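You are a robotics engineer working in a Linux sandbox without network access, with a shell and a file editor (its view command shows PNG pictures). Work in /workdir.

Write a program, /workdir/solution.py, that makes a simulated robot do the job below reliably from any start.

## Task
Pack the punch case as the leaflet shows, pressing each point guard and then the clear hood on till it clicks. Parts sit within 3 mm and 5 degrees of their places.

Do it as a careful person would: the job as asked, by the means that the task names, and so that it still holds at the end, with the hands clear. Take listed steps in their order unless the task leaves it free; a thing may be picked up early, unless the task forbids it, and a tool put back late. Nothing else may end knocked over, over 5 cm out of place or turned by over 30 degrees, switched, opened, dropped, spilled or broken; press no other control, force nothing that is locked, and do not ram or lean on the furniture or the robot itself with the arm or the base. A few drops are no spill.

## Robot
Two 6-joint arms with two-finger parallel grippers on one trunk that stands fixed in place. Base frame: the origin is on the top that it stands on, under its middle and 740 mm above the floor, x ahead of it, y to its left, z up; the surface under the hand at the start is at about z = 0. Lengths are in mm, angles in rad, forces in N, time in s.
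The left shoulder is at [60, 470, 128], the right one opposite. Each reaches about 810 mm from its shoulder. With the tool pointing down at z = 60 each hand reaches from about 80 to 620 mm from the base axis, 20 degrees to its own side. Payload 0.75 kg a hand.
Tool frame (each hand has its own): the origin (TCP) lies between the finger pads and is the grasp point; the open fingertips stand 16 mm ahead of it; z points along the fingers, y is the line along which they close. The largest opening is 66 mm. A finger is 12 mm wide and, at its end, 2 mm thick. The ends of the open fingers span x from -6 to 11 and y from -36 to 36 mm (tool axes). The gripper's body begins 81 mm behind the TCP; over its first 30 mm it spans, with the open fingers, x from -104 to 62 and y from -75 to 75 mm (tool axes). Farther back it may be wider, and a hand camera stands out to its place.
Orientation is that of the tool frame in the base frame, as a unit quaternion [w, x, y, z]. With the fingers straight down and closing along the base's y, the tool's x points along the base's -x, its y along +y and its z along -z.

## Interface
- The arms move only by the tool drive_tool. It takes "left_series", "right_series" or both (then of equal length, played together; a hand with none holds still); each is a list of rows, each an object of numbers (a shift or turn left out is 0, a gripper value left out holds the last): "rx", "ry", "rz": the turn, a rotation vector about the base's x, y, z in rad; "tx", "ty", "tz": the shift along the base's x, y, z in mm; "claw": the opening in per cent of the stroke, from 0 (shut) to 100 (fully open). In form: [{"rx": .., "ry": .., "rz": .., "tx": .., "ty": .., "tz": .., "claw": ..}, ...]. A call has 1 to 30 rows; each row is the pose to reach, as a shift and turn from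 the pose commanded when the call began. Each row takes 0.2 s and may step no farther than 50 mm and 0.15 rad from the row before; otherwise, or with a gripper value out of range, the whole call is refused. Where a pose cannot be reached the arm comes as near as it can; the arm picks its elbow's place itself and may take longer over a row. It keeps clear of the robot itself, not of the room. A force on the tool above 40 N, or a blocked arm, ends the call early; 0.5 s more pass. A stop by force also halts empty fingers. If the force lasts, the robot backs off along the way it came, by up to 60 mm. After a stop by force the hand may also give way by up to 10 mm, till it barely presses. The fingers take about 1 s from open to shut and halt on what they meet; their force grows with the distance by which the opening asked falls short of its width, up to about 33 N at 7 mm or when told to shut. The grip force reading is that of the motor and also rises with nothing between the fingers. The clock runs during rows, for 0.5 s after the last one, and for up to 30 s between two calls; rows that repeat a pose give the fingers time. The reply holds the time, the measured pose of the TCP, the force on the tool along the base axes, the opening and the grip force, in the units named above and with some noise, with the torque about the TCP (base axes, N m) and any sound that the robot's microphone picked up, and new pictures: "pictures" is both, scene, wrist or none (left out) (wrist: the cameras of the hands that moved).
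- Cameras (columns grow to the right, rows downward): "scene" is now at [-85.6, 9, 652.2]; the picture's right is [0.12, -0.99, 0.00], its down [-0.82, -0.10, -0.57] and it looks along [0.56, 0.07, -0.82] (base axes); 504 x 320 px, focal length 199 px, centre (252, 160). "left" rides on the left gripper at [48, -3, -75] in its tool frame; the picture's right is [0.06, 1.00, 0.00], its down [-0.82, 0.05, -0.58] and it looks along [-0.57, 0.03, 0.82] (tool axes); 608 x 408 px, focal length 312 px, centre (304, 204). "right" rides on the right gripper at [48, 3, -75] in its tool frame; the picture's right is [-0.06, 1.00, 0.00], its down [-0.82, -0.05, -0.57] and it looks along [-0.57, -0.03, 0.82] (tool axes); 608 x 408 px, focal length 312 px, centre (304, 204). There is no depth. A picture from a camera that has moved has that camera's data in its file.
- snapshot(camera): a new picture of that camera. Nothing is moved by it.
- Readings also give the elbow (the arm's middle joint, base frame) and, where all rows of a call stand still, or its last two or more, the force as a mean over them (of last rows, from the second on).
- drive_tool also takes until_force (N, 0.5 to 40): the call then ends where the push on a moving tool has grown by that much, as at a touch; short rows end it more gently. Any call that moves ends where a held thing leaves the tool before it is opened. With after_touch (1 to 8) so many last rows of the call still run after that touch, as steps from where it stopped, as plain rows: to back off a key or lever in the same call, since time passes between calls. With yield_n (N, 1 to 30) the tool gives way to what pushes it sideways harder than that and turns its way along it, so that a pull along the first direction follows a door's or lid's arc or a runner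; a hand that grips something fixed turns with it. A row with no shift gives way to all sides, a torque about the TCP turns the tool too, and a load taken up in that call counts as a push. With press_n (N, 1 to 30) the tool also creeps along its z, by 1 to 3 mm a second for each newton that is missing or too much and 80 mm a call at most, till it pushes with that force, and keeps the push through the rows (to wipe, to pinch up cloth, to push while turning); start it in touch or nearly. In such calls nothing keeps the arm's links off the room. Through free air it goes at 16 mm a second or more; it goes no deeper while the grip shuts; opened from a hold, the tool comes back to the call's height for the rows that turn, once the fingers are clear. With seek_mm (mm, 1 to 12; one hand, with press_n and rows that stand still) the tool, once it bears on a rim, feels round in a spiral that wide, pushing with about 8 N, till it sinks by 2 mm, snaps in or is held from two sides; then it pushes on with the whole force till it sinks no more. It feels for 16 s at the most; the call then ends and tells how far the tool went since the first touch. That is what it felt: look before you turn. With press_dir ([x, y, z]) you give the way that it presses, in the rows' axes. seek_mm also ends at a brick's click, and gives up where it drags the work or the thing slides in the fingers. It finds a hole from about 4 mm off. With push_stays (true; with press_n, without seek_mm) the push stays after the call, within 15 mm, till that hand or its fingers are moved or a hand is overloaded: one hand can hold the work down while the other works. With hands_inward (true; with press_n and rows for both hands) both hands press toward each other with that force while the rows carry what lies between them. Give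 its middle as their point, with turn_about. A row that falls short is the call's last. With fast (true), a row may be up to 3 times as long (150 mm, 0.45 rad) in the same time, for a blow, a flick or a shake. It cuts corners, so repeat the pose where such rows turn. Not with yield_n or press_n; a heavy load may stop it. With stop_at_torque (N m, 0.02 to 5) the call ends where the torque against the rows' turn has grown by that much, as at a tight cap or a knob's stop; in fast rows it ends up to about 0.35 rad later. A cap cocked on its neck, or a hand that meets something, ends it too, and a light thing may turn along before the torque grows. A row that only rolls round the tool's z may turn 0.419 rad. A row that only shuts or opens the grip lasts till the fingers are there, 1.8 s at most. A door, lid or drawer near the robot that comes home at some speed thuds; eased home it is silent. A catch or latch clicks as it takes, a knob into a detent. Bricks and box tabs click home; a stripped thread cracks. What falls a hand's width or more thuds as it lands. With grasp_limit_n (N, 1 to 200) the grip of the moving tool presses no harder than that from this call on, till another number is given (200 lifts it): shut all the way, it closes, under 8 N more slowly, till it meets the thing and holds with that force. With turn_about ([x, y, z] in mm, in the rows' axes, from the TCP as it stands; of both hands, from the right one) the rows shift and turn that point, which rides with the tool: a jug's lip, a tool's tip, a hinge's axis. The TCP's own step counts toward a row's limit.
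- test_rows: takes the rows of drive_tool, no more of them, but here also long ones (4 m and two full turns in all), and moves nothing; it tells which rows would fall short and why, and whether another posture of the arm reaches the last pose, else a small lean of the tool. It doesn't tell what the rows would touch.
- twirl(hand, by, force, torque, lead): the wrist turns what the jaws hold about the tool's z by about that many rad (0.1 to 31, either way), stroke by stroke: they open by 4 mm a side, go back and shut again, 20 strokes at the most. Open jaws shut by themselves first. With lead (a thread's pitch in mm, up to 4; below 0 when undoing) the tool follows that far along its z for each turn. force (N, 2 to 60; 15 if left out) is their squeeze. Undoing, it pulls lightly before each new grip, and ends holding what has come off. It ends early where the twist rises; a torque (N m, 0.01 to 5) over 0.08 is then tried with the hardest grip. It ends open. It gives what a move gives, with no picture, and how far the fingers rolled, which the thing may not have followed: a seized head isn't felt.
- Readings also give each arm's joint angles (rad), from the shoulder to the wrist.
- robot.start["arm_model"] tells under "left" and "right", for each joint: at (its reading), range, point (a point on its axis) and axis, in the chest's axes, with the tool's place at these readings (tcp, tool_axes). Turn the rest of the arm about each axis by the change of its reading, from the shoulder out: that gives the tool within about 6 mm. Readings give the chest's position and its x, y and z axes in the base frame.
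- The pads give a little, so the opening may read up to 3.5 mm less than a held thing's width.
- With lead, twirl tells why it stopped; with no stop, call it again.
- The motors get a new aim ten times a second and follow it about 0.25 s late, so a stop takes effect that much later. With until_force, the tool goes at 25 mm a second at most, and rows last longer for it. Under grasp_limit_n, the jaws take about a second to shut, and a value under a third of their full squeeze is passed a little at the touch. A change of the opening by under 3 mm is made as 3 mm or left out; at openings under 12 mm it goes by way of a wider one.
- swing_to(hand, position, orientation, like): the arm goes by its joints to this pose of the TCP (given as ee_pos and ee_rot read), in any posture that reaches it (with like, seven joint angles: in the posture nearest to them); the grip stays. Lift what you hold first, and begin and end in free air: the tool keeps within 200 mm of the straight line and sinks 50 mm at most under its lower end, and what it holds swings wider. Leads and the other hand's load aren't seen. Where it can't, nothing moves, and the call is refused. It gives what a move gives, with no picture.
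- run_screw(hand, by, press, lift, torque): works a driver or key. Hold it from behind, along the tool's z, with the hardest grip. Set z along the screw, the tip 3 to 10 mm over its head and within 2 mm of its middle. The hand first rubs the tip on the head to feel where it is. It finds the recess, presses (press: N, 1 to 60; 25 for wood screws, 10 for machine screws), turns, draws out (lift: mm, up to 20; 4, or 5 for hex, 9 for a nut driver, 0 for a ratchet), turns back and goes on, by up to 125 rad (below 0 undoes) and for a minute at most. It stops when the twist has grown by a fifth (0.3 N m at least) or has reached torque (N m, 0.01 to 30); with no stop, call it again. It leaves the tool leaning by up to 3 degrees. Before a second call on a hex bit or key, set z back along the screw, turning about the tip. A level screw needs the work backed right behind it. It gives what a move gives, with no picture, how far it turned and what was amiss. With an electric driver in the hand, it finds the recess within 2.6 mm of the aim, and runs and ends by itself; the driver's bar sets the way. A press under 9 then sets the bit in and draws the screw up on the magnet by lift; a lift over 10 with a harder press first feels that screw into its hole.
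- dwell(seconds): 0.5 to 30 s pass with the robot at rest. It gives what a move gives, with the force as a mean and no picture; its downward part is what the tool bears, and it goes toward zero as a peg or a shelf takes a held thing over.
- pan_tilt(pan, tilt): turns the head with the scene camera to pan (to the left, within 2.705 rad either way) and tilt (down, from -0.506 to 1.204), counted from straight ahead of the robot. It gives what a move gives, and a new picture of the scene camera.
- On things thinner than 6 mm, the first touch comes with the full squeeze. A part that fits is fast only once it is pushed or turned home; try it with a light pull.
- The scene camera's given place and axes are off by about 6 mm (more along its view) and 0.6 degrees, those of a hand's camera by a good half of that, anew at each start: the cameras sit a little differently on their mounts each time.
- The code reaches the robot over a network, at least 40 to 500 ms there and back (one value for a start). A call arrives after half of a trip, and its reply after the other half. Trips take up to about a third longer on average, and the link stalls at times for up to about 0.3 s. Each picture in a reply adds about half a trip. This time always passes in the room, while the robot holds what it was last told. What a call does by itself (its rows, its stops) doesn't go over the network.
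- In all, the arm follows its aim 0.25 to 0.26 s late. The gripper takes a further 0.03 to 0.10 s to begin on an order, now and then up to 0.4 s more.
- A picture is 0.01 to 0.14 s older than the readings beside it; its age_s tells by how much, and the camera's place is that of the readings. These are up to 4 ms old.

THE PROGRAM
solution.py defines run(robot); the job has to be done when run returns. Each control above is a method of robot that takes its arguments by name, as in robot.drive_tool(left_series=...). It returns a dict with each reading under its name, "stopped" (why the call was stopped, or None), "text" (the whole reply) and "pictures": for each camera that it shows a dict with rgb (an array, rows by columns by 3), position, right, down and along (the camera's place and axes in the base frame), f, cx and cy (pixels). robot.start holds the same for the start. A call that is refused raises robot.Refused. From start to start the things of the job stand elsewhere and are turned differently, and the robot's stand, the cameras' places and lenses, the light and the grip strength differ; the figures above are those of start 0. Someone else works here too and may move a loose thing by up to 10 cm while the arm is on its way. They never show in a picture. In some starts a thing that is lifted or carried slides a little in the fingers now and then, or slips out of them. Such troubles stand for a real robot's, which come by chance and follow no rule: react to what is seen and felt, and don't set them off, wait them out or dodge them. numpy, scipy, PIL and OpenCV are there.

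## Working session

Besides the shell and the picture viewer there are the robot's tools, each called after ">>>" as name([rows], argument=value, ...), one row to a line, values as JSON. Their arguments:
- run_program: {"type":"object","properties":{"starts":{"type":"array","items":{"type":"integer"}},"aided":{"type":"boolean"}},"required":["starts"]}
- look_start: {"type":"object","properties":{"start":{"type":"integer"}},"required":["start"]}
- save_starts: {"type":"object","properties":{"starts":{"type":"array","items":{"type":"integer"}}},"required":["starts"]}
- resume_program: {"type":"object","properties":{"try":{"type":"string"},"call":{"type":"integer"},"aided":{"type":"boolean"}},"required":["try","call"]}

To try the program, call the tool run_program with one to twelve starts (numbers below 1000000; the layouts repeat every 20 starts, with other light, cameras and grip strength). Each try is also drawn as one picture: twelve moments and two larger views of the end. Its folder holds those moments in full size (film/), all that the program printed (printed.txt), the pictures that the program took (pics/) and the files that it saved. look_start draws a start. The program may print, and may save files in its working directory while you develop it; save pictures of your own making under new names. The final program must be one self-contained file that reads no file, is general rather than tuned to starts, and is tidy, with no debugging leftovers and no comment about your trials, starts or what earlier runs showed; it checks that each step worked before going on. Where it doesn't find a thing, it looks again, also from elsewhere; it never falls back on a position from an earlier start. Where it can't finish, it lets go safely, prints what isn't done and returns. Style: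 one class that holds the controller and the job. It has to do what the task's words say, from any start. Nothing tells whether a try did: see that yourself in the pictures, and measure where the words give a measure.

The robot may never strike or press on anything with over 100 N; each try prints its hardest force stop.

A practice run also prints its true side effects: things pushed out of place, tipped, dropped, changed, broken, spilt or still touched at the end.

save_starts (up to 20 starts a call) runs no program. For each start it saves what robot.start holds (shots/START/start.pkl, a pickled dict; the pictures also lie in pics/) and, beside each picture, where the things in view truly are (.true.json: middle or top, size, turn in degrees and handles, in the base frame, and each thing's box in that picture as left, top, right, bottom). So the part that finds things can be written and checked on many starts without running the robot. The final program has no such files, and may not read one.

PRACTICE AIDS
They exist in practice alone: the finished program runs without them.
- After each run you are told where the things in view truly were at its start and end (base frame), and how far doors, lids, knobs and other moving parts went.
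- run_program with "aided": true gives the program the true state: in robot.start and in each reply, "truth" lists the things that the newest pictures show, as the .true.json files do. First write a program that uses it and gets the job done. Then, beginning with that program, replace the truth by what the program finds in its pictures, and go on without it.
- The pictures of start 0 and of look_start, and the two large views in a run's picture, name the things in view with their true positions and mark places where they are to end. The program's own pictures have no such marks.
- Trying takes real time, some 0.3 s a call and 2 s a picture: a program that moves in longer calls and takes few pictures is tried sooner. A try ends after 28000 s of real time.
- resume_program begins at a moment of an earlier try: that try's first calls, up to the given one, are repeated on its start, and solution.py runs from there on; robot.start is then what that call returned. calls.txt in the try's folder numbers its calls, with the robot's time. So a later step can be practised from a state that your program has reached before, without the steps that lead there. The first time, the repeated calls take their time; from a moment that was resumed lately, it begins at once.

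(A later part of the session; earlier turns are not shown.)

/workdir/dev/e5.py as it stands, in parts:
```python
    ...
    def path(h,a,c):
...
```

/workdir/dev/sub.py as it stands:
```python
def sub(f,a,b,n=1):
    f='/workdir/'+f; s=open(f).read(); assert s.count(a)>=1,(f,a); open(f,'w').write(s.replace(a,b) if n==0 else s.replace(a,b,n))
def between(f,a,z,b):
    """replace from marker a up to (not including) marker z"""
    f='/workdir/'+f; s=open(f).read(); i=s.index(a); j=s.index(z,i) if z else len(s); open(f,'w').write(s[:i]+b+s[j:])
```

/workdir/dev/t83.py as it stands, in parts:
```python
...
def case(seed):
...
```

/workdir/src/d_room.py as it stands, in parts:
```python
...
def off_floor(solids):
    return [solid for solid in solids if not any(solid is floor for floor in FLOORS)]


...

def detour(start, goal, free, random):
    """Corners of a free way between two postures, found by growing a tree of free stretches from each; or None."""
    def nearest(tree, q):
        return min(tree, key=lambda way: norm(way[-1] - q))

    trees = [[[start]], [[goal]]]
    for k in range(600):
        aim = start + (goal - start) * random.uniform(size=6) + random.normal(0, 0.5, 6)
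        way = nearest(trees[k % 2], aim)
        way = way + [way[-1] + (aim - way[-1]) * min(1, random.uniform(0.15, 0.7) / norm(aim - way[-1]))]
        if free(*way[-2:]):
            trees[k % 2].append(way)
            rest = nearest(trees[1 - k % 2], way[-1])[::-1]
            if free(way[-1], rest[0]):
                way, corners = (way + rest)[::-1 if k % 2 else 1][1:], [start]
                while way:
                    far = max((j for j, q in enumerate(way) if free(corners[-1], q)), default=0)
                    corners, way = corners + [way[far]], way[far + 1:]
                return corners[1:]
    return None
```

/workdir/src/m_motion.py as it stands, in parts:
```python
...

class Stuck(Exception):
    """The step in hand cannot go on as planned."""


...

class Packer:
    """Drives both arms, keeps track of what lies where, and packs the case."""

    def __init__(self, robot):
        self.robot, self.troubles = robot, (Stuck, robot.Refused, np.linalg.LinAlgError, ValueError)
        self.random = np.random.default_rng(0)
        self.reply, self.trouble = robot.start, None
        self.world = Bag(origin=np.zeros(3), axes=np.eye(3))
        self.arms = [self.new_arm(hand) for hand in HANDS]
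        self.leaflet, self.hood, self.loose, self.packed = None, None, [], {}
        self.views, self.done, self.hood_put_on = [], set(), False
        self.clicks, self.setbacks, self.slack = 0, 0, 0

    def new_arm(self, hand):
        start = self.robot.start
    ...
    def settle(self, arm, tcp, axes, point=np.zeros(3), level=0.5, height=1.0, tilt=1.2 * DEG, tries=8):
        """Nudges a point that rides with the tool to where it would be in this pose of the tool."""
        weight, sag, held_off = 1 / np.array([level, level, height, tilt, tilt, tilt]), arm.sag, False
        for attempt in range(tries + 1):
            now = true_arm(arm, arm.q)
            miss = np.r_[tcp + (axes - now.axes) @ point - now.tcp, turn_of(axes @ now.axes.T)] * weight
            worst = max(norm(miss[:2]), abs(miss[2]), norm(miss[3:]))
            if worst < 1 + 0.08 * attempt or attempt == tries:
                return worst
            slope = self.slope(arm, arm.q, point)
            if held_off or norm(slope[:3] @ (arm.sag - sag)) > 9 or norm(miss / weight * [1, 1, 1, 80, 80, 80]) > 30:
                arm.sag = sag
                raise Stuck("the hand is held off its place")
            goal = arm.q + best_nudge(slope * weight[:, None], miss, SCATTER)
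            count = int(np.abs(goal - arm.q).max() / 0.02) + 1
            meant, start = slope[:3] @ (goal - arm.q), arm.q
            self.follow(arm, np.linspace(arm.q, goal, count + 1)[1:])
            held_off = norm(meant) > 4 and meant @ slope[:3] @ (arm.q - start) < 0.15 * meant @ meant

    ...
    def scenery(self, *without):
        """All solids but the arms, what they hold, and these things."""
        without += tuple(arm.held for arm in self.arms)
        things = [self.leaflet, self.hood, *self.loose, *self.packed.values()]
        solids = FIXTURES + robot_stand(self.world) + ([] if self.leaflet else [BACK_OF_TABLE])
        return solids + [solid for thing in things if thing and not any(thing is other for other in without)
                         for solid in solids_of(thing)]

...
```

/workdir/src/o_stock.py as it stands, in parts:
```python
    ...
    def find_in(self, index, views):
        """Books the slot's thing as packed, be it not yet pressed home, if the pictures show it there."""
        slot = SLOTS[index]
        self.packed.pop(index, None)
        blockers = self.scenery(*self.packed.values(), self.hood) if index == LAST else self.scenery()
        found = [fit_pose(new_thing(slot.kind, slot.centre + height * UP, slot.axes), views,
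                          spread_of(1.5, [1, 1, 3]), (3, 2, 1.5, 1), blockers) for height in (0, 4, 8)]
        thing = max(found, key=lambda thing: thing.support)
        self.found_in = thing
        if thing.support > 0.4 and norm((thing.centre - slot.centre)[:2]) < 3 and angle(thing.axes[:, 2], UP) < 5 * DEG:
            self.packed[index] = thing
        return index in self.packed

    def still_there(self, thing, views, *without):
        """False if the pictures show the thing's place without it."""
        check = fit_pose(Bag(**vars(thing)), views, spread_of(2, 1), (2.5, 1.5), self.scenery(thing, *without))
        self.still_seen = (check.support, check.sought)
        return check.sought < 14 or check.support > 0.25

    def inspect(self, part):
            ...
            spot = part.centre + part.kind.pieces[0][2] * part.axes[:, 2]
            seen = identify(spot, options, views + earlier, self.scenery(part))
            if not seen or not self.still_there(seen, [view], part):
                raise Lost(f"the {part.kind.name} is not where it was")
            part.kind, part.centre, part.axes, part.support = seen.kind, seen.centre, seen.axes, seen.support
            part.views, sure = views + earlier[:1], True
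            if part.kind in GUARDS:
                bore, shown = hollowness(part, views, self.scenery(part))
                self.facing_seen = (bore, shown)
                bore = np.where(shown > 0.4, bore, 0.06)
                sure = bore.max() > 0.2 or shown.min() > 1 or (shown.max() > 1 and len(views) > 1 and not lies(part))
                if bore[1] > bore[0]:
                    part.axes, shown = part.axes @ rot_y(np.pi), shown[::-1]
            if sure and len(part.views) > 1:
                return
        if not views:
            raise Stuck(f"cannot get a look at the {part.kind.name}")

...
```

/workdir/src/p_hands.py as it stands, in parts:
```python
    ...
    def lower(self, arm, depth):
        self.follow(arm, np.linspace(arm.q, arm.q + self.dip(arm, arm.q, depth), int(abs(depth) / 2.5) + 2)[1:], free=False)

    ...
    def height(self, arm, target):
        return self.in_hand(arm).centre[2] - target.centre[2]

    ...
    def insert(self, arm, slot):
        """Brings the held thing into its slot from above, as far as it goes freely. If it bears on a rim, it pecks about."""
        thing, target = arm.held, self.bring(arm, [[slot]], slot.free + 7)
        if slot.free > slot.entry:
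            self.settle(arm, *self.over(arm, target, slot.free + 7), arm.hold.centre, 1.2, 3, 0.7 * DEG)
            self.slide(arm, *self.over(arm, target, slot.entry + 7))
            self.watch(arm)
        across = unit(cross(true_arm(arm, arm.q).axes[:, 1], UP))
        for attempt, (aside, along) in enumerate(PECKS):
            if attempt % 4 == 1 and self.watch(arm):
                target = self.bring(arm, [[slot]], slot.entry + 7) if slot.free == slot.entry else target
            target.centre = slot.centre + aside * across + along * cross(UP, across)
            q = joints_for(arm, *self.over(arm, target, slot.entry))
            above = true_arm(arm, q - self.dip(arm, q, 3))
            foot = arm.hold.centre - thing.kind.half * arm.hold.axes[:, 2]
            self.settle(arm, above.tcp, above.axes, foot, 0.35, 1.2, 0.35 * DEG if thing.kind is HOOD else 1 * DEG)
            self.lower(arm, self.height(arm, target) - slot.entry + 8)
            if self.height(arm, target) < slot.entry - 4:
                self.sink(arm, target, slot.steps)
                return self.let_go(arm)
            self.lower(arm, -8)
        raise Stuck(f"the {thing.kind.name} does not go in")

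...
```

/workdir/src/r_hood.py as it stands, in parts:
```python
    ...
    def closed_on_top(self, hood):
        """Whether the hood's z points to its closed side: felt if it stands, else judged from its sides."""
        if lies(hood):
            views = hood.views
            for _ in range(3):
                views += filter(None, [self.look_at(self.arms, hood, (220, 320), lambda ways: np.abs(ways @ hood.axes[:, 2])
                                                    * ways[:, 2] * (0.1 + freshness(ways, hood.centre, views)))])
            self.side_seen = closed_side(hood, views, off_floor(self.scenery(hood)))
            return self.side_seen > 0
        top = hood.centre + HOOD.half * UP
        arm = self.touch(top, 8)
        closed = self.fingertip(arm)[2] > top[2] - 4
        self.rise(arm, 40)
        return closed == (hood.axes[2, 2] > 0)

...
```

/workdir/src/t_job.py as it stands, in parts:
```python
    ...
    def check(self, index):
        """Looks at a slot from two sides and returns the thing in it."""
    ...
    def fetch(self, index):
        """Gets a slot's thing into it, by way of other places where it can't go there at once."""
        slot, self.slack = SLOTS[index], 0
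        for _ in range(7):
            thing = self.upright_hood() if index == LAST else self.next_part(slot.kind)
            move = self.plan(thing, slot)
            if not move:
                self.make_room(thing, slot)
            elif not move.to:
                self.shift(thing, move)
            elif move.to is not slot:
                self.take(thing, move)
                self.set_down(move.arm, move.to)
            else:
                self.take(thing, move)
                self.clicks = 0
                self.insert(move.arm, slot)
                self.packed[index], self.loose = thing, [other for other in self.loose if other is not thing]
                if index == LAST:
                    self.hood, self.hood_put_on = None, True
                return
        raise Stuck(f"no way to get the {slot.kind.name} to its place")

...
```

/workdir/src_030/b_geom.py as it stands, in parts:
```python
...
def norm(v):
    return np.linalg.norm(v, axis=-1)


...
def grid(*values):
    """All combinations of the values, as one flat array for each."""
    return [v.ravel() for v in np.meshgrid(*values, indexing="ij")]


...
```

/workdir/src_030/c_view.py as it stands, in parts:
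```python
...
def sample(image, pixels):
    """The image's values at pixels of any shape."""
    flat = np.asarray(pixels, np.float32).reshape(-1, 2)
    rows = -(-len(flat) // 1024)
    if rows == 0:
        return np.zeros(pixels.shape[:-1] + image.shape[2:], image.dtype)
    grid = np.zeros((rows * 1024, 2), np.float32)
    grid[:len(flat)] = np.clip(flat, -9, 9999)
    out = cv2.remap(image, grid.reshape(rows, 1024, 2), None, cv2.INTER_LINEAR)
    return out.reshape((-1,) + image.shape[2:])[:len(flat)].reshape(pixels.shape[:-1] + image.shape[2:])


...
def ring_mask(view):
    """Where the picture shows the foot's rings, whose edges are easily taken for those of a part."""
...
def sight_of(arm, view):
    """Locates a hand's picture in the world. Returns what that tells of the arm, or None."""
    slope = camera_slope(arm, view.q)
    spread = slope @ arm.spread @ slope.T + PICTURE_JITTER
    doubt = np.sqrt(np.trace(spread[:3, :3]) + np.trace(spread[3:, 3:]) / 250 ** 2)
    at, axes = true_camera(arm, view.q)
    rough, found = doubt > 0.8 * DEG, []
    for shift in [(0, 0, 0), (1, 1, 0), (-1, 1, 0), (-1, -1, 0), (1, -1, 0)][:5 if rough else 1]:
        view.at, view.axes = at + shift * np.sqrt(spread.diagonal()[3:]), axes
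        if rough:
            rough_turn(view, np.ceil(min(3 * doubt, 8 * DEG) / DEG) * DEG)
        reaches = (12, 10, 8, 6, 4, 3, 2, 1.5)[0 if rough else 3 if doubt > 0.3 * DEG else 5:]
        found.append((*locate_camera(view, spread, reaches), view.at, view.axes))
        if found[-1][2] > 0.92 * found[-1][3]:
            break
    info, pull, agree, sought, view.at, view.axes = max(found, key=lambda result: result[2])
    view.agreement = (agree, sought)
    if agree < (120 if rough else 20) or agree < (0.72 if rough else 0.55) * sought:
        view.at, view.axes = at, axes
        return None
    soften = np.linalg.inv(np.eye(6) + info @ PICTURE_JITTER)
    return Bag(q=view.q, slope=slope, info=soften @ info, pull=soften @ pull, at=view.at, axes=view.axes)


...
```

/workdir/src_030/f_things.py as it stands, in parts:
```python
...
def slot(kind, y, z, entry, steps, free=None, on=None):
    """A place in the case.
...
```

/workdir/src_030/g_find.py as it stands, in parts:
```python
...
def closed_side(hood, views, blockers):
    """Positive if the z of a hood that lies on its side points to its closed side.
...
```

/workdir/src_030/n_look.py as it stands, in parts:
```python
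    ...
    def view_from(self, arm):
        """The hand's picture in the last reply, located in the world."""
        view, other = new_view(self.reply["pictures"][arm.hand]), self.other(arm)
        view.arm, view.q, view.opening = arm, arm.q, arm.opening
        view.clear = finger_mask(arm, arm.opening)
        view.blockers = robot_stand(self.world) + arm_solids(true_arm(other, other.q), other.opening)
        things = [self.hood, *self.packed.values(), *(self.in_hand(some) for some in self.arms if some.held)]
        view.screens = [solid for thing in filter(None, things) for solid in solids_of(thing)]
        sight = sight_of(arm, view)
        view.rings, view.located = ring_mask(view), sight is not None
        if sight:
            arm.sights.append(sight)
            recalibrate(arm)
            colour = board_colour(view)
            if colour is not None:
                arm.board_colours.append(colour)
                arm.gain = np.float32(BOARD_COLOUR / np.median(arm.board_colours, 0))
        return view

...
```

```bash
cd /workdir; sed -n 96,146p src/c_view.py; cat src/g_find.py
```

```text
    The outward direction is that of the upright face under an edge; zero where there is none.
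    """
    rows = []
    for hole, radius in zip(HOLES, RING_RADII):
        for a in np.arange(30) * np.pi / 15:
            rows.append([*(hole + radius * heading(a)), *heading(a + np.pi / 2), 0, 0, 0, RING])

    def rectangle(x0, x1, y0, y1, z, kind, counts):
        corners = np.array([(x0, y0, z), (x1, y0, z), (x1, y1, z), (x0, y1, z)], float)
        for a, b, count in zip(corners, np.roll(corners, -1, 0), counts):
            for t in (np.arange(count) + 0.5) / max(count, 1):
                rows.append([*(a + (b - a) * t), *unit(b - a), *cross(unit(b - a), UP), kind])

    rectangle(-109.72, 149.72, -289.72, 289.72, 11.0, BLUE, (26, 58, 26, 58))
    rectangle(-44.1, 44.1, 138.8, 271.2, 21.45, CREAM, (12, 20, 12, 20))
    rectangle(-37.5, 37.5, -66, 66, 16.45, CREAM, (0, 16, 0, 16))
    rectangle(-17, 17, -118.45, 118.45, 16.45, CREAM, (5, 0, 5, 0))
    rows = np.array(rows)
    return rows[:, :3], rows[:, 3:6], rows[:, 6:9], rows[:, 9].astype(int)


FIXED_EDGES = fixed_edges()


def ring_mask(view):
    """Where the picture shows the foot's rings, whose edges are easily taken for those of a part."""
    mask, around = np.zeros_like(view.clear), heading(np.arange(24) * np.pi / 12)
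    for hole, radius in zip(HOLES, RING_RADII):
        if depth(view, hole) > 40:
            rims = [np.int32(8 * project(view, hole + (radius + way * RING_WIDTH / 2) * around)) for way in (-1, 1)]
            cv2.fillPoly(mask, rims, 255, shift=3)
    return cv2.dilate(mask, np.ones((3, 3)))


def edge_shades(rgb):
    """Three shades in which rings, cream and the blue board are brighter than what is round them."""
    r, g, b = np.moveaxis(rgb, -1, 0)
    return np.stack([np.maximum(np.maximum(r, g), b), r, 2 * (b - r) / (r + g + b + 0.15)], -1)


def edges_in(view, margin=0):
    points, tangents, outward, kinds = FIXED_EDGES
    face_shows = ((view.at - points) * outward).sum(1) > 0
    pixels = project(view, points)
    keep = (depth(view, points) > 25) & (np.abs(pixels - view.centre) < view.centre + margin).all(1)
    for solid in view.blockers + view.screens:
        keep &= ~hides(solid, view.at, points)
    return points[keep], tangents[keep], kinds[keep], face_shows[keep]


def rough_turn(view, reach):


# ---------------------------------------------------------------- finding things

def views_of(point, views, blockers, count):
    """The nearest few pictures that show this point."""
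    views = [view for view in views if visible(view, point[None], blockers)[0]]
    return sorted(views, key=lambda view: norm(view.at - point))[:count]


def freshness(ways, point, views):
    """How far each of these directions from a point is from those of the pictures, up to a limit."""
    return np.min([np.full(len(ways), 0.8)] + [angle(ways, view.at - point) for view in views], 0)


def summits(height, least, size):
    """Indices of the local highs of a map, the highest first."""
    tops = np.argwhere((height >= cv2.dilate(height, np.ones((size, size)))) & (height > least))
    return tops[np.argsort(-height[tuple(tops.T)])]


def find_leaflet(views):
    """The leaflet, by its lower edge and its sides."""
    def poses(x, y, yaw):
        axes = rot_z(yaw * DEG) @ rot_y(30 * DEG)
        return np.c_[x, y, 0 * x + 2] + LEAFLET.size[2] * axes[..., 2], axes

    x, y, yaw = grid(np.arange(150, 290, 2.5), [0.0], np.arange(-12, 12.1, 1))
    best = likeness(LEAFLET, *poses(x, y, yaw), views).argmax()
    along, x, yaw = grid(np.arange(-130, 131, 2.5), x[best] + np.array([-2, 0, 2]), yaw[best] + np.array([-0.7, 0, 0.7]))
    centres, axes = poses(x - along * np.sin(yaw * DEG), along, yaw)
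    best = likeness(LEAFLET, centres, axes, views).argmax()
    leaflet = new_thing(LEAFLET, centres[best], axes[best])
    return fit_pose(leaflet, views, spread_of([0.2, 0.2, 2], [4, 4, 0.5]), (4, 3, 2), FIXTURES)


def hood_near(centre, yaw, lying, views, blockers):
    """The hood, standing or on its side, near this pose; or None. Which way it opens is left open."""
    near, half = views_of(centre + 12 * UP, views, blockers, 8), HOOD.size[0 if lying else 2]

    def poses(centre, yaw, way, shift, turned):
        centres = centre * [1, 1, 0] + shift[:, None] * rot_z(yaw)[:, way]
        centres[:, 2] = ground(centres, [BOARD]) + half
        axes = rot_z(yaw + turned) @ rot_y(lying * np.pi / 2)
        corners = centres[:, None] + HOOD.edges[0, ::6] @ back(axes)
        free = np.min([gap_to(solid, corners).min(-1) for solid in off_floor(blockers)], 0) > -4
        return centres, axes, likeness(HOOD, centres, axes, near) * free

    found = []
    for reach, far, step, swing in ((30, 30, 1.5, 6), (8, 120, 1.5, 3), (6, 8, 1, 3)) if near else ():
        along = np.arange(-far, far + 0.1, step)
        shift, turned = np.meshgrid(np.arange(-reach, reach + 0.1, step), np.linspace(-swing, swing, 17) * DEG)
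        scores = poses(centre, yaw, 0, shift.ravel(), turned.ravel())[2].reshape(shift.shape)
        for i, j in [(8, shift.shape[1] // 2), *summits(np.float32(scores), 0.05, 5)[:2]]:
            centres, axes, likely = poses(centre + shift[i, j] * heading(yaw), yaw + turned[i, j], 1, along, 0 * along)
            hood = new_thing(HOOD, centres[likely.argmax()], axes[0])
            fit_pose(hood, views, spread_of([0.3, 0.3, 2], [3, 3, 0.5]), (3, 2, 1.5, 1.5), blockers)
            hood.support += likeness(HOOD, hood.centre[None], hood.axes[None], near)[0]
            found.append(hood)
        found.sort(key=lambda hood: -hood.support)
        centre, yaw = found[0].centre, lengthwise(found[0])
    return found[0] if found and found[0].support > 0.58 else None


def find_hood(views, leaflet, blockers):
    """The hood, as a milky block with edges; or None."""
    step = 3.0
    x, y = np.arange(-360, 330, step), np.arange(-500, 501, step)
    around = np.stack(grid(*[np.arange(-42, 43) * step] * 2), -1).reshape(85, 85, 2)
    yaws, found = np.arange(-90, 90, 2) * DEG, []
    for lying in (False, True):
        half = HOOD.size[::-1] if lying else HOOD.size
        points = np.stack(grid(x, y, [2 * half[2] + 6]), -1).reshape(len(x), len(y), 3)
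        votes = np.array([shares(balanced(view, project(view, points)))[..., MILKY] for view in views])
        seen = np.array([in_sight(view, project(view, points)) for view in views])
        milky = (((votes * seen).sum(0) / (seen.sum(0) + 0.7)) ** 2).astype(np.float32)
        milky[(points - leaflet.centre) @ leaflet.axes[:, 0] > -25] = 0.3
        matches = []
        for yaw in yaws:
            beyond = (np.abs(around @ rot_z(yaw)[:2, :2]) - half[:2]).max(-1)
            inside, border = beyond < 0, (beyond > 3) & (beyond < 18)
            pattern = inside / inside.sum() - 0.7 * border / border.sum()
            matches.append(cv2.matchTemplate(milky, pattern.astype(np.float32), cv2.TM_CCORR))
        for i, j in summits(np.max(matches, 0), 0.1, 11)[:2]:
            centre, yaw = np.array([x[i + 42], y[j + 42], half[2]]), yaws[np.array(matches)[:, i, j].argmax()]
            found.append(hood_near(centre, yaw, lying, views, blockers))
    return max(filter(None, found), key=lambda hood: hood.support, default=None)


def closed_side(hood, views, blockers):
    """Positive if the z of a hood that lies on its side points to its closed side.

    Seen through the open side, the board's blue is dulled by one wall and not by two.
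    """
    points, votes = np.stack(grid(np.arange(-106, 147, 2.5), np.arange(-286, 287, 2.5), [BOARD_TOP]), -1), 0.0
    points = points[(ground(points) == BOARD_TOP) & (gap_to(solids_of(hood)[0], points) < 70)]
    for view in views:
        seen = points[visible(view, points, blockers)]
        blue, beyond = balanced(view, project(view, seen)) @ [-1, 0, 1], seen + 3 * unit(seen - view.at)

        def behind(at, half):
            return hides(box(hood.centre + at * (HOOD.half - 1) * hood.axes[:, 2], half, hood.axes), view.at, beyond)

        rims = [behind(way, HOOD.size * [1, 1, 0] + 3.5) for way in (-1, 1)]
        bare, walled = ~behind(0, HOOD.size + 4), behind(0, HOOD.size - [0, 4, 4]) & ~rims[0] & ~rims[1]
        for way, far_rim in zip((1, -1), rims):
            side = behind(way, HOOD.size - [4.5, 4.5, 40]) & ~far_rim
            if min(side.sum(), bare.sum(), walled.sum()) > 25:
                clearer = (np.median(blue[side]) - np.median(blue[walled])) / max(np.median(blue[bare]), 0.05)
                votes -= way * np.clip(clearer - 0.02, -0.04, 0.04) * min(side.sum(), 200)
    return votes


def rest_poses(kind, spot, tilt):
    """Poses in which a part may rest at this tilt, with its first piece near the spot."""
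    yaws = np.arange(0, 1 if tilt == 0 else 180 if tilt == 90 and kind not in PUNCHES else 360, 15) * DEG
    dx, dy, yaw = grid(*[np.arange(-15, 15.1, 3) if kind is CANISTER else np.arange(-7.5, 7.6, 2.5)] * 2, yaws)
    axes = rot_z(yaw) @ rot_y(tilt * DEG)
    centres = np.c_[spot[0] + dx, spot[1] + dy, 0 * dx] - kind.pieces[0][2] * axes[..., 2] * [1, 1, 0]
    below = centres - (0 < tilt < 90) * kind.half * axes[..., 2]
    floor = ground(below, [BOARD] if kind in PUNCHES and tilt == 0 else FIXTURES)
    centres[:, 2] = floor + kind.half * np.cos(tilt * DEG) + kind.radius * np.sin(tilt * DEG)
    return centres, axes


def can_rest(kind, centres, axes, solids):
    """False for poses in which a part would cut into a solid, or lean on nothing."""
    along, points = skin_of(kind)[:, 2], centres[:, None] + skin_of(kind) @ back(axes)
    in_rack = (gap_to(RACK, centres - kind.half * axes[..., 2]) < 0) & (axes[:, 2, 2] > 0.95) & (kind in PUNCHES)
    gaps = np.min([gap_to(solid, points) + 99 * (in_rack[:, None] & (solid is RACK)) for solid in solids], 0)
    rise = axes[:, 2, 2:]
    held_up = np.where(along * rise >= 0, gaps, 99).min(1) < 4
    return (gaps.min(1) > -4) & (held_up | (np.abs(rise[:, 0]) > 0.97) | (np.abs(rise[:, 0]) < 0.2))


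def identify(spot, options, views, solids):
    """The part, of these kinds at these tilts, that best explains the pictures near a spot; or None."""
    views, tries = views_of(spot, views, solids, 6), []
    near = [solid for solid in solids if gap_to(solid, spot) < 90 or solid is TABLE]
    for kind, tilt in options if views else ():
        centres, axes = rest_poses(kind, spot, tilt)
        able = can_rest(kind, centres, axes, near)
        if not able.any():
            continue
        centres, axes, flat = centres[able], axes[able], tilt in (0, 90)
        scores = likeness(kind, centres, axes, views[:4])
        other_way = scores * (axes[:, :, 2] @ axes[scores.argmax(), :, 2] < 0.5)
        for some in (scores, other_way):
            if some.max() > max(0.15, 0.7 * scores.max()):
                part = new_thing(kind, centres[some.argmax()], axes[some.argmax()])
                fit_pose(part, views, spread_of([0.4, 0.4, 10], [4, 4, 0.7]) if flat else spread_of(12, 4), (4, 2.5, 1.5, 1), solids)
                if can_rest(kind, part.centre[None], part.axes[None], near)[0]:
                    part.support -= 0.06 * (not flat)
                    tries.append(part)
    return max((part for part in tries if part.support > 0.35), key=lambda part: part.support, default=None)


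def rests(kinds, *tilts):
    return [(kind, tilt) for kind in kinds for tilt in tilts]


# What to look for in each colour at each height over the ground, and at which tilts it may rest.
LAYERS = [(RED, 9, rests(GUARDS[:1], 0, 50, 90)), (GREEN, 11, rests(GUARDS[2:], 0, 50, 90)),
          (YELLOW, 55, rests(PUNCHES, 0)), (YELLOW, 10, rests(GUARDS[1:2], 0, 50, 90) + rests(PUNCHES, 90)),
          (WHITE, 20, rests([CANISTER], 0, 60, 90))]


def paint_out(views, thing):
    """Copies of the pictures in which a part's own pixels no longer count."""
    copies = [Bag(**{**vars(view), "clear": view.clear.copy()}) for view in views]
    for view in copies:
        if depth(view, thing.centre) > 60:
            points = outline(thing.kind, thing.centre, thing.axes, view.at)[0]
            cv2.fillConvexPoly(view.clear, cv2.convexHull(np.int32(np.rint(project(view, points)))), 0)
    return copies


def spots_of(colour, height, views, blockers):
    """The places at this height over the ground on whose colour the pictures agree."""
    x, y = np.arange(-300, 240, 3.0), np.arange(-460, 461, 3.0)
    points = np.stack(grid(x, y, [height]), -1)
    points[:, 2] += ground(points, [BOARD] if height > 50 else FIXTURES)
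    votes = np.array([shares(balanced(view, project(view, points)))[:, colour] for view in views])
    some = (votes > 0.5).any(0)
    gaps = np.min([gap_to(solid, points[some]) for solid in blockers if solid is not RACK], 0)
    some[some] = gaps > (7 if colour == WHITE else 3)
    if colour == WHITE:
        some &= votes.sum(0) > 0.4 * sum(in_sight(view, project(view, points)) for view in views)
    seen = np.array([visible(view, points[some], blockers) for view in views])
    agree = np.zeros(len(points), np.float32)
    agree[some] = (votes[:, some] * seen).sum(0) / (seen.sum(0) + 0.4)
    agree = agree.reshape(len(x), len(y))
    agree = cv2.GaussianBlur(agree, (0, 0), 2.0 if colour == WHITE else 0.9) - 0.5 * cv2.GaussianBlur(agree, (0, 0), 7)
    return [points[i * len(y) + j] for i, j in summits(agree, 0.27, 5)[:14]]


def find_parts(views, solids):
    """The parts that the pictures show among the solids that are known."""
    def taken(point, things):
        return any(gap_to(solid, point) < 3 for thing in things for solid in solids_of(thing))

    sure, doubtful = [], []
    for colour, height, options in LAYERS:
        blockers = solids + [solid for thing in sure for solid in solids_of(thing)]
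        for spot in spots_of(colour, height, views, blockers):
            part = None if taken(spot, sure) else identify(spot, options, views, blockers)
            if part:
                (sure if part.support > 0.65 else doubtful).append(part)
    found = []
    for part in sorted(sure + doubtful, key=lambda part: -part.support * part.sought ** 0.2):
        support, blockers = part.support, solids + [solid for thing in found for solid in solids_of(thing)]
        fit_pose(part, views_of(part.centre, views, solids, 6), spread_of(0.3, 0.3), (1,), blockers)
        part.support = min(support, part.support)
        least = 0.6 if gap_to(BLOCK, part.centre) < 13 else 0.5 if part.kind is CANISTER else 0.38
        if part.support > least and not taken(part.centre, found):
            found.append(part)
            views = paint_out(views, part)
    return found


def held_part(part, tool, views, blockers):
    """The pose of a part between the fingers: where it is thought to be, unless it has clearly slid or swung."""
    kind, pivot = part.kind, tool.tcp + tool.axes @ [PAD_MIDDLE, 0, 10]
    open_views = [Bag(**{**vars(views[0]), "clear": views[0].arm.lens.clear}), *views[1:]]

    def score(centres, axes):
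        return evidence(kind, centres, axes, open_views)[0] / 32 + cover(kind, centres, axes, open_views)

    def fitted(centre, axes, slack):
        spread = spread_of([0.7, 2 * slack, 0.7], [0.7 * slack, 0.5, 0.7 * slack], tool.axes)
        return fit_pose(new_thing(kind, centre, axes), views, spread, (3, 2, 1.5, 1)[slack == 1:], blockers)

    aside, down, swing = grid(np.arange(-14, 14.1, 2), np.arange(-10, kind.half + 6, 2), np.arange(-40, 41, 5) * DEG)
    level = unit(cross(tool.axes[:, 1], UP))
    shifts = aside[:, None] * level + down[:, None] * cross(tool.axes[:, 1], level)
    swings = turn(swing[:, None] * tool.axes[:, 1])
    centres = pivot + apply(swings, part.centre - pivot + shifts)
    k = (score(centres, swings @ part.axes) - 0.004 * norm(shifts) - 0.1 * np.abs(swing)).argmax()
    poses = [fitted(part.centre, part.axes, 1), fitted(part.centre, part.axes, 3), fitted(centres[k], swings[k] @ part.axes, 3)]
    scores = score(np.array([pose.centre for pose in poses]), np.array([pose.axes for pose in poses]))
    scores += np.array([pose.support * pose.sought for pose in poses]) / (poses[0].sought + 20)
    best = poses[(scores - np.array([0, 0.2, 0.35]) / len(views) ** 1.5).argmax()]
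    return part if best is poses[0] and len(views) == 1 else best


def held_hood(hood, tool, view):
    """The pose of the hood between the fingers, from where its upper edges show against them."""
    (side, along), down = grid((-1, 1), np.arange(-6, 7)), np.arange(-8, 26)
    top, up = hood.centre + HOOD.half * hood.axes[:, 2], hood.axes[:, 2]
    middle = tool.tcp + tool.axes[:, 2] * ((top - down[:, None] * up - tool.tcp) @ up / (tool.axes[:, 2] @ up))[:, None]
    edges = middle[:, None] + np.c_[side * HOOD.size[0], along] @ hood.axes[:, :2].T
    dulled, bare = (sample(view.rgb, project(view, edges + way * up)).mean(-1) + 0.04 for way in (-1.2, 1.2))
    slid = down[np.log(dulled / bare).mean(1).argmax()]
    return new_thing(HOOD, hood.centre - slid * (abs(slid) > 1) * up, hood.axes)
```

```bash
cd /workdir; cat src/h_grasp.py; cat dev/sub.py; cat dev/x_all.py; awk 'length>120' src/*.py | wc -l; awk 'length>130' src/*.py | wc -l; which pyflakes flake8 ruff pylint black
```

```text
# ---------------------------------------------------------------- ways to hold a thing

PAD_MIDDLE, GAPE = 4.0, 11.0
FINGERTIP = np.array([PAD_MIDDLE, 0.0, 16.0])


def holds_of(kind):
    """Families of poses of a thing in the tool's frame, each with the width between the pads."""
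    def family(width, axes, deep, grip_at, worth, roll_step):
        return Bag(centre=np.c_[0 * deep + PAD_MIDDLE, 0 * deep, deep] - grip_at * axes[..., 2], axes=axes,
                   width=width, worth=worth - 0.5 * (deep - 7), rolls=np.arange(0, 360, roll_step) * DEG)

    if kind is HOOD:
        lean = np.array([0, 12, 24, 36, -12, -24, -36]) * DEG
        return [family(2 * HOOD.size[0], rot_y(np.pi - lean) @ rot_z(np.pi / 2), np.full(7, 7.0), HOOD.grip_at, 0, 180)]
    leans, depths = np.array([0, 12, 24, 33, 41, 49, 57, 66, 78, 90, 114, 123, 131, 139]) * DEG, np.array([7, 9.5, 11.5])
    lean, deep = grid(np.r_[leans, -leans[1:]], depths)
    families = [family(2 * kind.radius, rot_y(np.pi - lean), deep, kind.grip_at, 0, 10)]
    if 2 * kind.half + GAPE < STROKE:
        way, deep = grid((-1, 1), depths)
        families.append(family(2 * kind.half, rot_x(way * np.pi / 2), deep, 0.0, -2, 10))
    return families


def tool_for(centre, axes, hold_centre, hold_axes):
    """The tool's pose that gives a thing this pose when it is held in this way."""
    tool = axes @ back(hold_axes)
    return centre - apply(tool, hold_centre), tool


def way_out(axes):
    """The steepest way up on which open fingers pass what lies between them."""
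    return unit(UP - axes[..., 1] * axes[..., 2:, 1])


def stances(arm, pose, holds, solids, slack=0.0, chance=lambda shape: 0.0):
    """For each hold the worth of the best way to have the thing at this pose, and its axes in that way."""
    rolled = pose.axes @ rot_z(holds.rolls)
    tcp, axes = tool_for(pose.centre, rolled, holds.centre[:, None], holds.axes[:, None])
    q, balls = joints_for(arm, tcp, axes), np.vstack([finger_balls(holds.width + GAPE), GRIPPER])
    balls[:, 3] += np.maximum(-balls[:, 2], 0) / 35 - slack
    joints = joint_room(q) + 0.03 * slack
    able = (joints > 0) & (np.abs(axes[..., 2, 1]) < 0.55 + 0.03 * slack)
    able[able] = clearance(true_arm(arm, q[able]), balls, FLOORS, 1.0) > 0.7
    room, solids = np.full(able.shape, 10.0), off_floor(solids) + [BOARD_SIDES] * bool(ground(pose.centre) == 0)
    for rise in (0, 22, 50):
        higher = joints_for(arm, tcp + rise * way_out(axes), axes)
        joints = np.minimum(joints, joint_room(higher) + 0.03 * slack)
        able &= joints > 0
        room[able] = np.minimum(room[able], clearance(true_arm(arm, higher[able]), balls, solids, 10.0))
        able &= room > 1
    tilt = angle(axes[..., 2], -UP) / (45 * DEG)
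    worth = 6 * np.log(np.maximum(room, 1)) + 12 * np.minimum(joints, 0.35) - 3 * tilt ** 2 - 8 * np.abs(axes[..., 2, 1])
    worth = np.where(able, worth - 0.3 * np.abs(q[..., 5]) + chance(able.shape), -np.inf)
    return Bag(arm=arm, holds=holds, worth=worth.max(1), axes=rolled[worth.argmax(1)])


def best_move(here, there):
    """The best way to take a thing, given the stances where it is and where it is to go; or None."""
    moves = []
    for a, b in zip(here, there):
        worth = a.worth + b.worth + a.holds.worth
        k = worth.argmax()
        if worth[k] > -np.inf:
            moves.append(Bag(worth=worth[k], arm=a.arm, axes=a.axes[k],
                             hold=Bag(centre=a.holds.centre[k], axes=a.holds.axes[k], width=a.holds.width)))
    return max(moves, key=lambda move: move.worth, default=None)


def lowest_pose(place):
    """The pose at which a thing is let go at a place."""
    return Bag(centre=place.centre + getattr(place, "steps", [0])[-1] * UP, axes=place.axes)


# The hood on its side is too wide for one hand. Each hand presses the corner of one pad on an end of
# it, near the face that is to be on top, and it swings round under its own weight as they lift it.
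# Friction holds it short of hanging straight, so the hands then roll on a little.
SQUEEZE, PIVOT_INSET = 9.5, 10.0
HOOD_BALANCE, RISE = np.array([0.0, 0.0, 8.0]), np.eye(6)[2]
STANDING_SPOTS = np.stack(grid((-85.0, 82.0, 100.0, 116.0), (-40.0, 0.0, 40.0), [0.0]), -1)
PINCHES = [Bag(roll=roll, lean=lean, skew=skew, twist=twist, tip=tip) for roll, lean, skew, twist, tip in
           np.transpose(grid((22, 12), (35, 43), (20, 32, -20), (-90, 90), (0, -7, 7, -14, 14, -22))) * DEG]


def swing_of(hood, top, spot=None):
    """How the hood comes to rest with this face up, on a spot or where it is.

    Gives the pivot's way as legs of rows (place, yaw, share of the swing, share of the hands' roll), and the hood's axes by rows.
    """
    pivot = HOOD_BALANCE + top * (np.abs(top) @ HOOD.size - PIVOT_INSET - top @ HOOD_BALANCE)
    start, yaw, reach = hood.centre + hood.axes @ pivot, lengthwise(hood), norm((HOOD.size + np.abs(pivot))[::2])
    square = rot_z(-yaw) @ hood.axes
    swing = turn_of(align(square @ top, UP))
    roll = np.round(swing[1] / (np.pi / 2)) / 2
    end = np.r_[start[:2], 0, yaw, 1, roll] if spot is None else np.r_[spot, 0, 1, roll]
    end[2] = ground(end[:3]) + 2 * np.abs(top) @ HOOD.size - PIVOT_INSET
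    high = max(ground(start), ground(end[:3])) + reach + 12
    corners = np.array([[*start, yaw, 0, -roll], [*start[:2], high, yaw, 1, -roll], [*end[:2], high, *end[3:]], end])
    legs = [np.linspace(a, b, int(norm((b - a) / [6, 6, 4, 0.03, 1, 0.1])) + 3) for a, b in zip(corners, corners[1:])]
    return Bag(pivot=pivot, legs=legs, axes=lambda rows: rot_z(rows[..., 3]) @ turn(rows[..., 4:5] * swing) @ square)


def pinch_pose(hand, pinch, rows, out=0.0):
    """Poses of a tool whose outer pad is on, or so far off, the hood's end along these rows; and the pad's corner."""
    s, level = SIDE[hand], rot_z(rows[..., 3])
    axes = rot_y(pinch.tip) @ tool_axes(s * (np.pi / 2 - pinch.skew), pinch.lean) @ rot_z(s * pinch.twist)
    corner = FINGERTIP + np.sign(s * axes[1]) * [4.5, -STROKE / 2, 0]
    axes = level @ rot_y(pinch.roll * rows[..., 5]) @ axes
    return rows[..., :3] - s * (HOOD.size[1] + out) * level[..., 1] - axes @ corner, axes, corner


def swings_free(pinch, swing):
    """True if the hood, as it swings, misses all of the hand but the finger that holds it."""
    rows = np.vstack(swing.legs[:2])[::2]
    tcp, axes, corner = pinch_pose("left", pinch, rows)
    balls = np.vstack([finger_balls(STROKE), GRIPPER])
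    balls = balls[norm(balls[:, :3] - corner) > 30]
    local = (tcp[:, None] + balls[:, :3] @ back(axes) - rows[:, None, :3]) @ swing.axes(rows) + swing.pivot
    return (gap_to(box(np.zeros(3), HOOD.size), local) - balls[:, 3]).min() > 4
def sub(f,a,b,n=1):
    f='/workdir/'+f; s=open(f).read(); assert s.count(a)>=1,(f,a); open(f,'w').write(s.replace(a,b) if n==0 else s.replace(a,b,n))
def between(f,a,z,b):
    """replace from marker a up to (not including) marker z"""
    f='/workdir/'+f; s=open(f).read(); i=s.index(a); j=s.index(z,i) if z else len(s); open(f,'w').write(s[:i]+b+s[j:])
def experiment(p):
    p.pack()
27
1which: no pyflakes in (/usr/local/sbin:/usr/local/bin:/usr/sbin:/usr/bin:/sbin:/bin)
which: no flake8 in (/usr/local/sbin:/usr/local/bin:/usr/sbin:/usr/bin:/sbin:/bin)
which: no ruff in (/usr/local/sbin:/usr/local/bin:/usr/sbin:/usr/bin:/sbin:/bin)
which: no pylint in (/usr/local/sbin:/usr/local/bin:/usr/sbin:/usr/bin:/sbin:/bin)
which: no black in (/usr/local/sbin:/usr/local/bin:/usr/sbin:/usr/bin:/sbin:/bin)
```

```bash
cd /workdir; rm -rf src_033; cp -r src src_033; cat > /tmp/e1.py <<'E'
import sys,re,glob; sys.path.insert(0,'/workdir/dev')
from sub import *
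sub('src/o_stock.py',"        self.found_in = thing\n","")
sub('src/o_stock.py',"        self.still_seen = (check.support, check.sought)\n","")
sub('src/o_stock.py',"                self.facing_seen = (bore, shown)\n","")
sub('src/r_hood.py',"""            self.side_seen = closed_side(hood, views, off_floor(self.scenery(hood)))
            return self.side_seen > 0
""","""            return closed_side(hood, views, off_floor(self.scenery(hood))) > 0
""")
sub('src/c_view.py',"    view.agreement = (agree, sought)\n","")
sub('src/n_look.py',"view.rings, view.located = ring_mask(view), sight is not None","view.rings = ring_mask(view)")
between('src/m_motion.py',"class Stuck(Exception):","class Packer:","")
sub('src/m_motion.py','''    """Drives both arms, keeps track of what lies where, and packs the case."""
''','''    """Drives both arms, keeps track of what lies where, and packs the case.

    A step that cannot go on as planned raises RuntimeError. The hands then come clear, the table
    is looked over anew, and the job goes on from what is seen.
    """
''')
sub('src/m_motion.py',"(Stuck, robot.Refused, np.linalg.LinAlgError, ValueError)","(RuntimeError, robot.Refused, np.linalg.LinAlgError, ValueError)")
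for f in glob.glob('/workdir/src/*.py'):
    s=open(f).read(); s=re.sub(r'raise (Stuck|Lost)\(','raise RuntimeError(',s); open(f,'w').write(s)
sub('src/m_motion.py',"held_off = norm(meant) > 4 and","held_off = norm(meant) > 6 and")
sub('src/p_hands.py',"""            self.lower(arm, -8)
""","""            for lift in (8, 11, 14):
                if self.height(arm, target) < slot.entry + 1 or lift == 8:
                    self.lower(arm, -lift)
""")
sub('src/c_view.py',"""    grid = np.zeros((rows * 1024, 2), np.float32)
    grid[:len(flat)] = np.clip(flat, -9, 9999)
    out = cv2.remap(image, grid.reshape(""","""    table = np.zeros((rows * 1024, 2), np.float32)
    table[:len(flat)] = np.clip(flat, -9, 9999)
    out = cv2.remap(image, table.reshape(""")
sub('src/t_job.py',"""                self.clicks = 0
                return self.done.add(index)
""","""                self.clicks = 0
                self.done.add(index)
                return
""")
sub('src/d_room.py',"\n\n\n\ndef detour","\n\n\ndef detour")
E
python3 /tmp/e1.py; grep -n -E "Stuck|Lost" src/*.py; awk 'length>120 {print FILENAME":"FNR": "$0}' src/*.py
```

```text
src/c_view.py:190:         rise, fall = (edge_shades(sample(view.rgb, lines + way * rim))[np.arange(len(kinds)), :, kinds] for way in (-1, 1))
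src/d_room.py:61:     behind = [box(([x, 0, 0] - world.origin) @ world.axes, [200, y, 1000], world.axes.T) for x, y in ((-250, 280), (-420, 1000))]
src/e_colour.py:31:     white = np.minimum(np.minimum((0.15 - np.abs(v + 0.04)) / 0.06, (0.16 - np.abs(u + 0.05)) / 0.05), (most - 0.2) / 0.1)
src/f_things.py:12: GUARDS = [Bag(name=f"{colour} guard", radius=r, half=11.5, grip_at=1.0, colour=k, pieces=[(r - 0.3, 11.35, 0.0, 1.2, k)])
src/f_things.py:14: CANISTER = Bag(name="canister", radius=11.1, half=24.0, grip_at=11.0, colour=WHITE, pieces=[(11.1, 24.0, 0.0, 0.8, WHITE)])
src/f_things.py:114:     offsets = np.where(OUTLINE_END == 0, OUTLINE_SHARE, OUTLINE_END)[:, None] * (half - rim) * axis + (radius - rim) * radial
src/f_things.py:246:         thing.support, thing.sought = (found * np.exp(-0.5 * (miss / (1.5 * noise)) ** 2)).sum() / (len(rows) + 4), len(rows)
src/g_find.py:30:     along, x, yaw = grid(np.arange(-130, 131, 2.5), x[best] + np.array([-2, 0, 2]), yaw[best] + np.array([-0.7, 0, 0.7]))
src/g_find.py:151:                 fit_pose(part, views, spread_of([0.4, 0.4, 10], [4, 4, 0.7]) if flat else spread_of(12, 4), (4, 2.5, 1.5, 1), solids)
src/g_find.py:239:     poses = [fitted(part.centre, part.axes, 1), fitted(part.centre, part.axes, 3), fitted(centres[k], swings[k] @ part.axes, 3)]
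src/h_grasp.py:18:     leans, depths = np.array([0, 12, 24, 33, 41, 49, 57, 66, 78, 90, 114, 123, 131, 139]) * DEG, np.array([7, 9.5, 11.5])
src/h_grasp.py:55:     worth = 6 * np.log(np.maximum(room, 1)) + 12 * np.minimum(joints, 0.35) - 3 * tilt ** 2 - 8 * np.abs(axes[..., 2, 1])
src/h_grasp.py:90:     Gives the pivot's way as legs of rows (place, yaw, share of the swing, share of the hands' roll), and the hood's axes by rows.
src/m_motion.py:159:         solids = self.scenery(*without) + out_of_bounds(self.world) + arm_solids(true_arm(other, other.q), other.opening)
src/n_look.py:98:         anchored = np.array([visible(lens, HOLES).sum() >= 5 and visible(lens, FIXED_EDGES[0]).sum() > 300 for lens in lenses])
src/o_stock.py:30:         self.loose = [part for part in find_parts(self.views, self.scenery()) if part.support > 0.65 or part.kind in wanted]
src/p_hands.py:11:         return [stances(arm, pose, holds, solids, self.slack, self.chance) for arm in self.arms for holds in holds_of(thing.kind)]
src/p_hands.py:40:         ways = [(np.eye(3), kind.half)] + [(axes @ rot_y(np.pi / 2), kind.radius) for axes in turns if kind is not CANISTER]
src/p_hands.py:41:         return [Bag(centre=spot + height * UP, axes=axes) for spot in self.free_spots(thing, 5) for axes, height in ways]
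src/p_hands.py:70:         solids, around = off_floor(self.scenery(guard, *without)) + out_of_bounds(self.world), heading(np.arange(12) * np.pi / 6)
src/p_hands.py:75:             path = np.vstack([np.linspace(a, b, 12) for a, b in zip([0 * UP, *corners], [*corners, shift + 50 * way_out(axes)])])
src/p_hands.py:184:         self.follow(arm, np.linspace(arm.q, arm.q + self.dip(arm, arm.q, depth), int(abs(depth) / 2.5) + 2)[1:], free=False)
src/p_hands.py:229:         self.settle(arm, *self.over(arm, target, 5), arm.hold.centre, 2, 1, (0.7 if arm.held.kind is HOOD else 1.2) * DEG)
src/p_hands.py:234:         """Brings the held thing into its slot from above, as far as it goes freely. If it bears on a rim, it pecks about."""
src/r_hood.py:21:                 views += filter(None, [self.look_at(self.arms, hood, (220, 320), lambda ways: np.abs(ways @ hood.axes[:, 2])
src/r_hood.py:58:                 standing = Bag(centre=rows[-1, :3] * [1, 1, 0] + (ground(rows[-1, :3]) + HOOD.half) * UP, axes=rot_z(rows[-1, 3]))
src/r_hood.py:65:         """The best quarter turn of the hood towards upright; where there is no room for one, a move to a better spot."""
```

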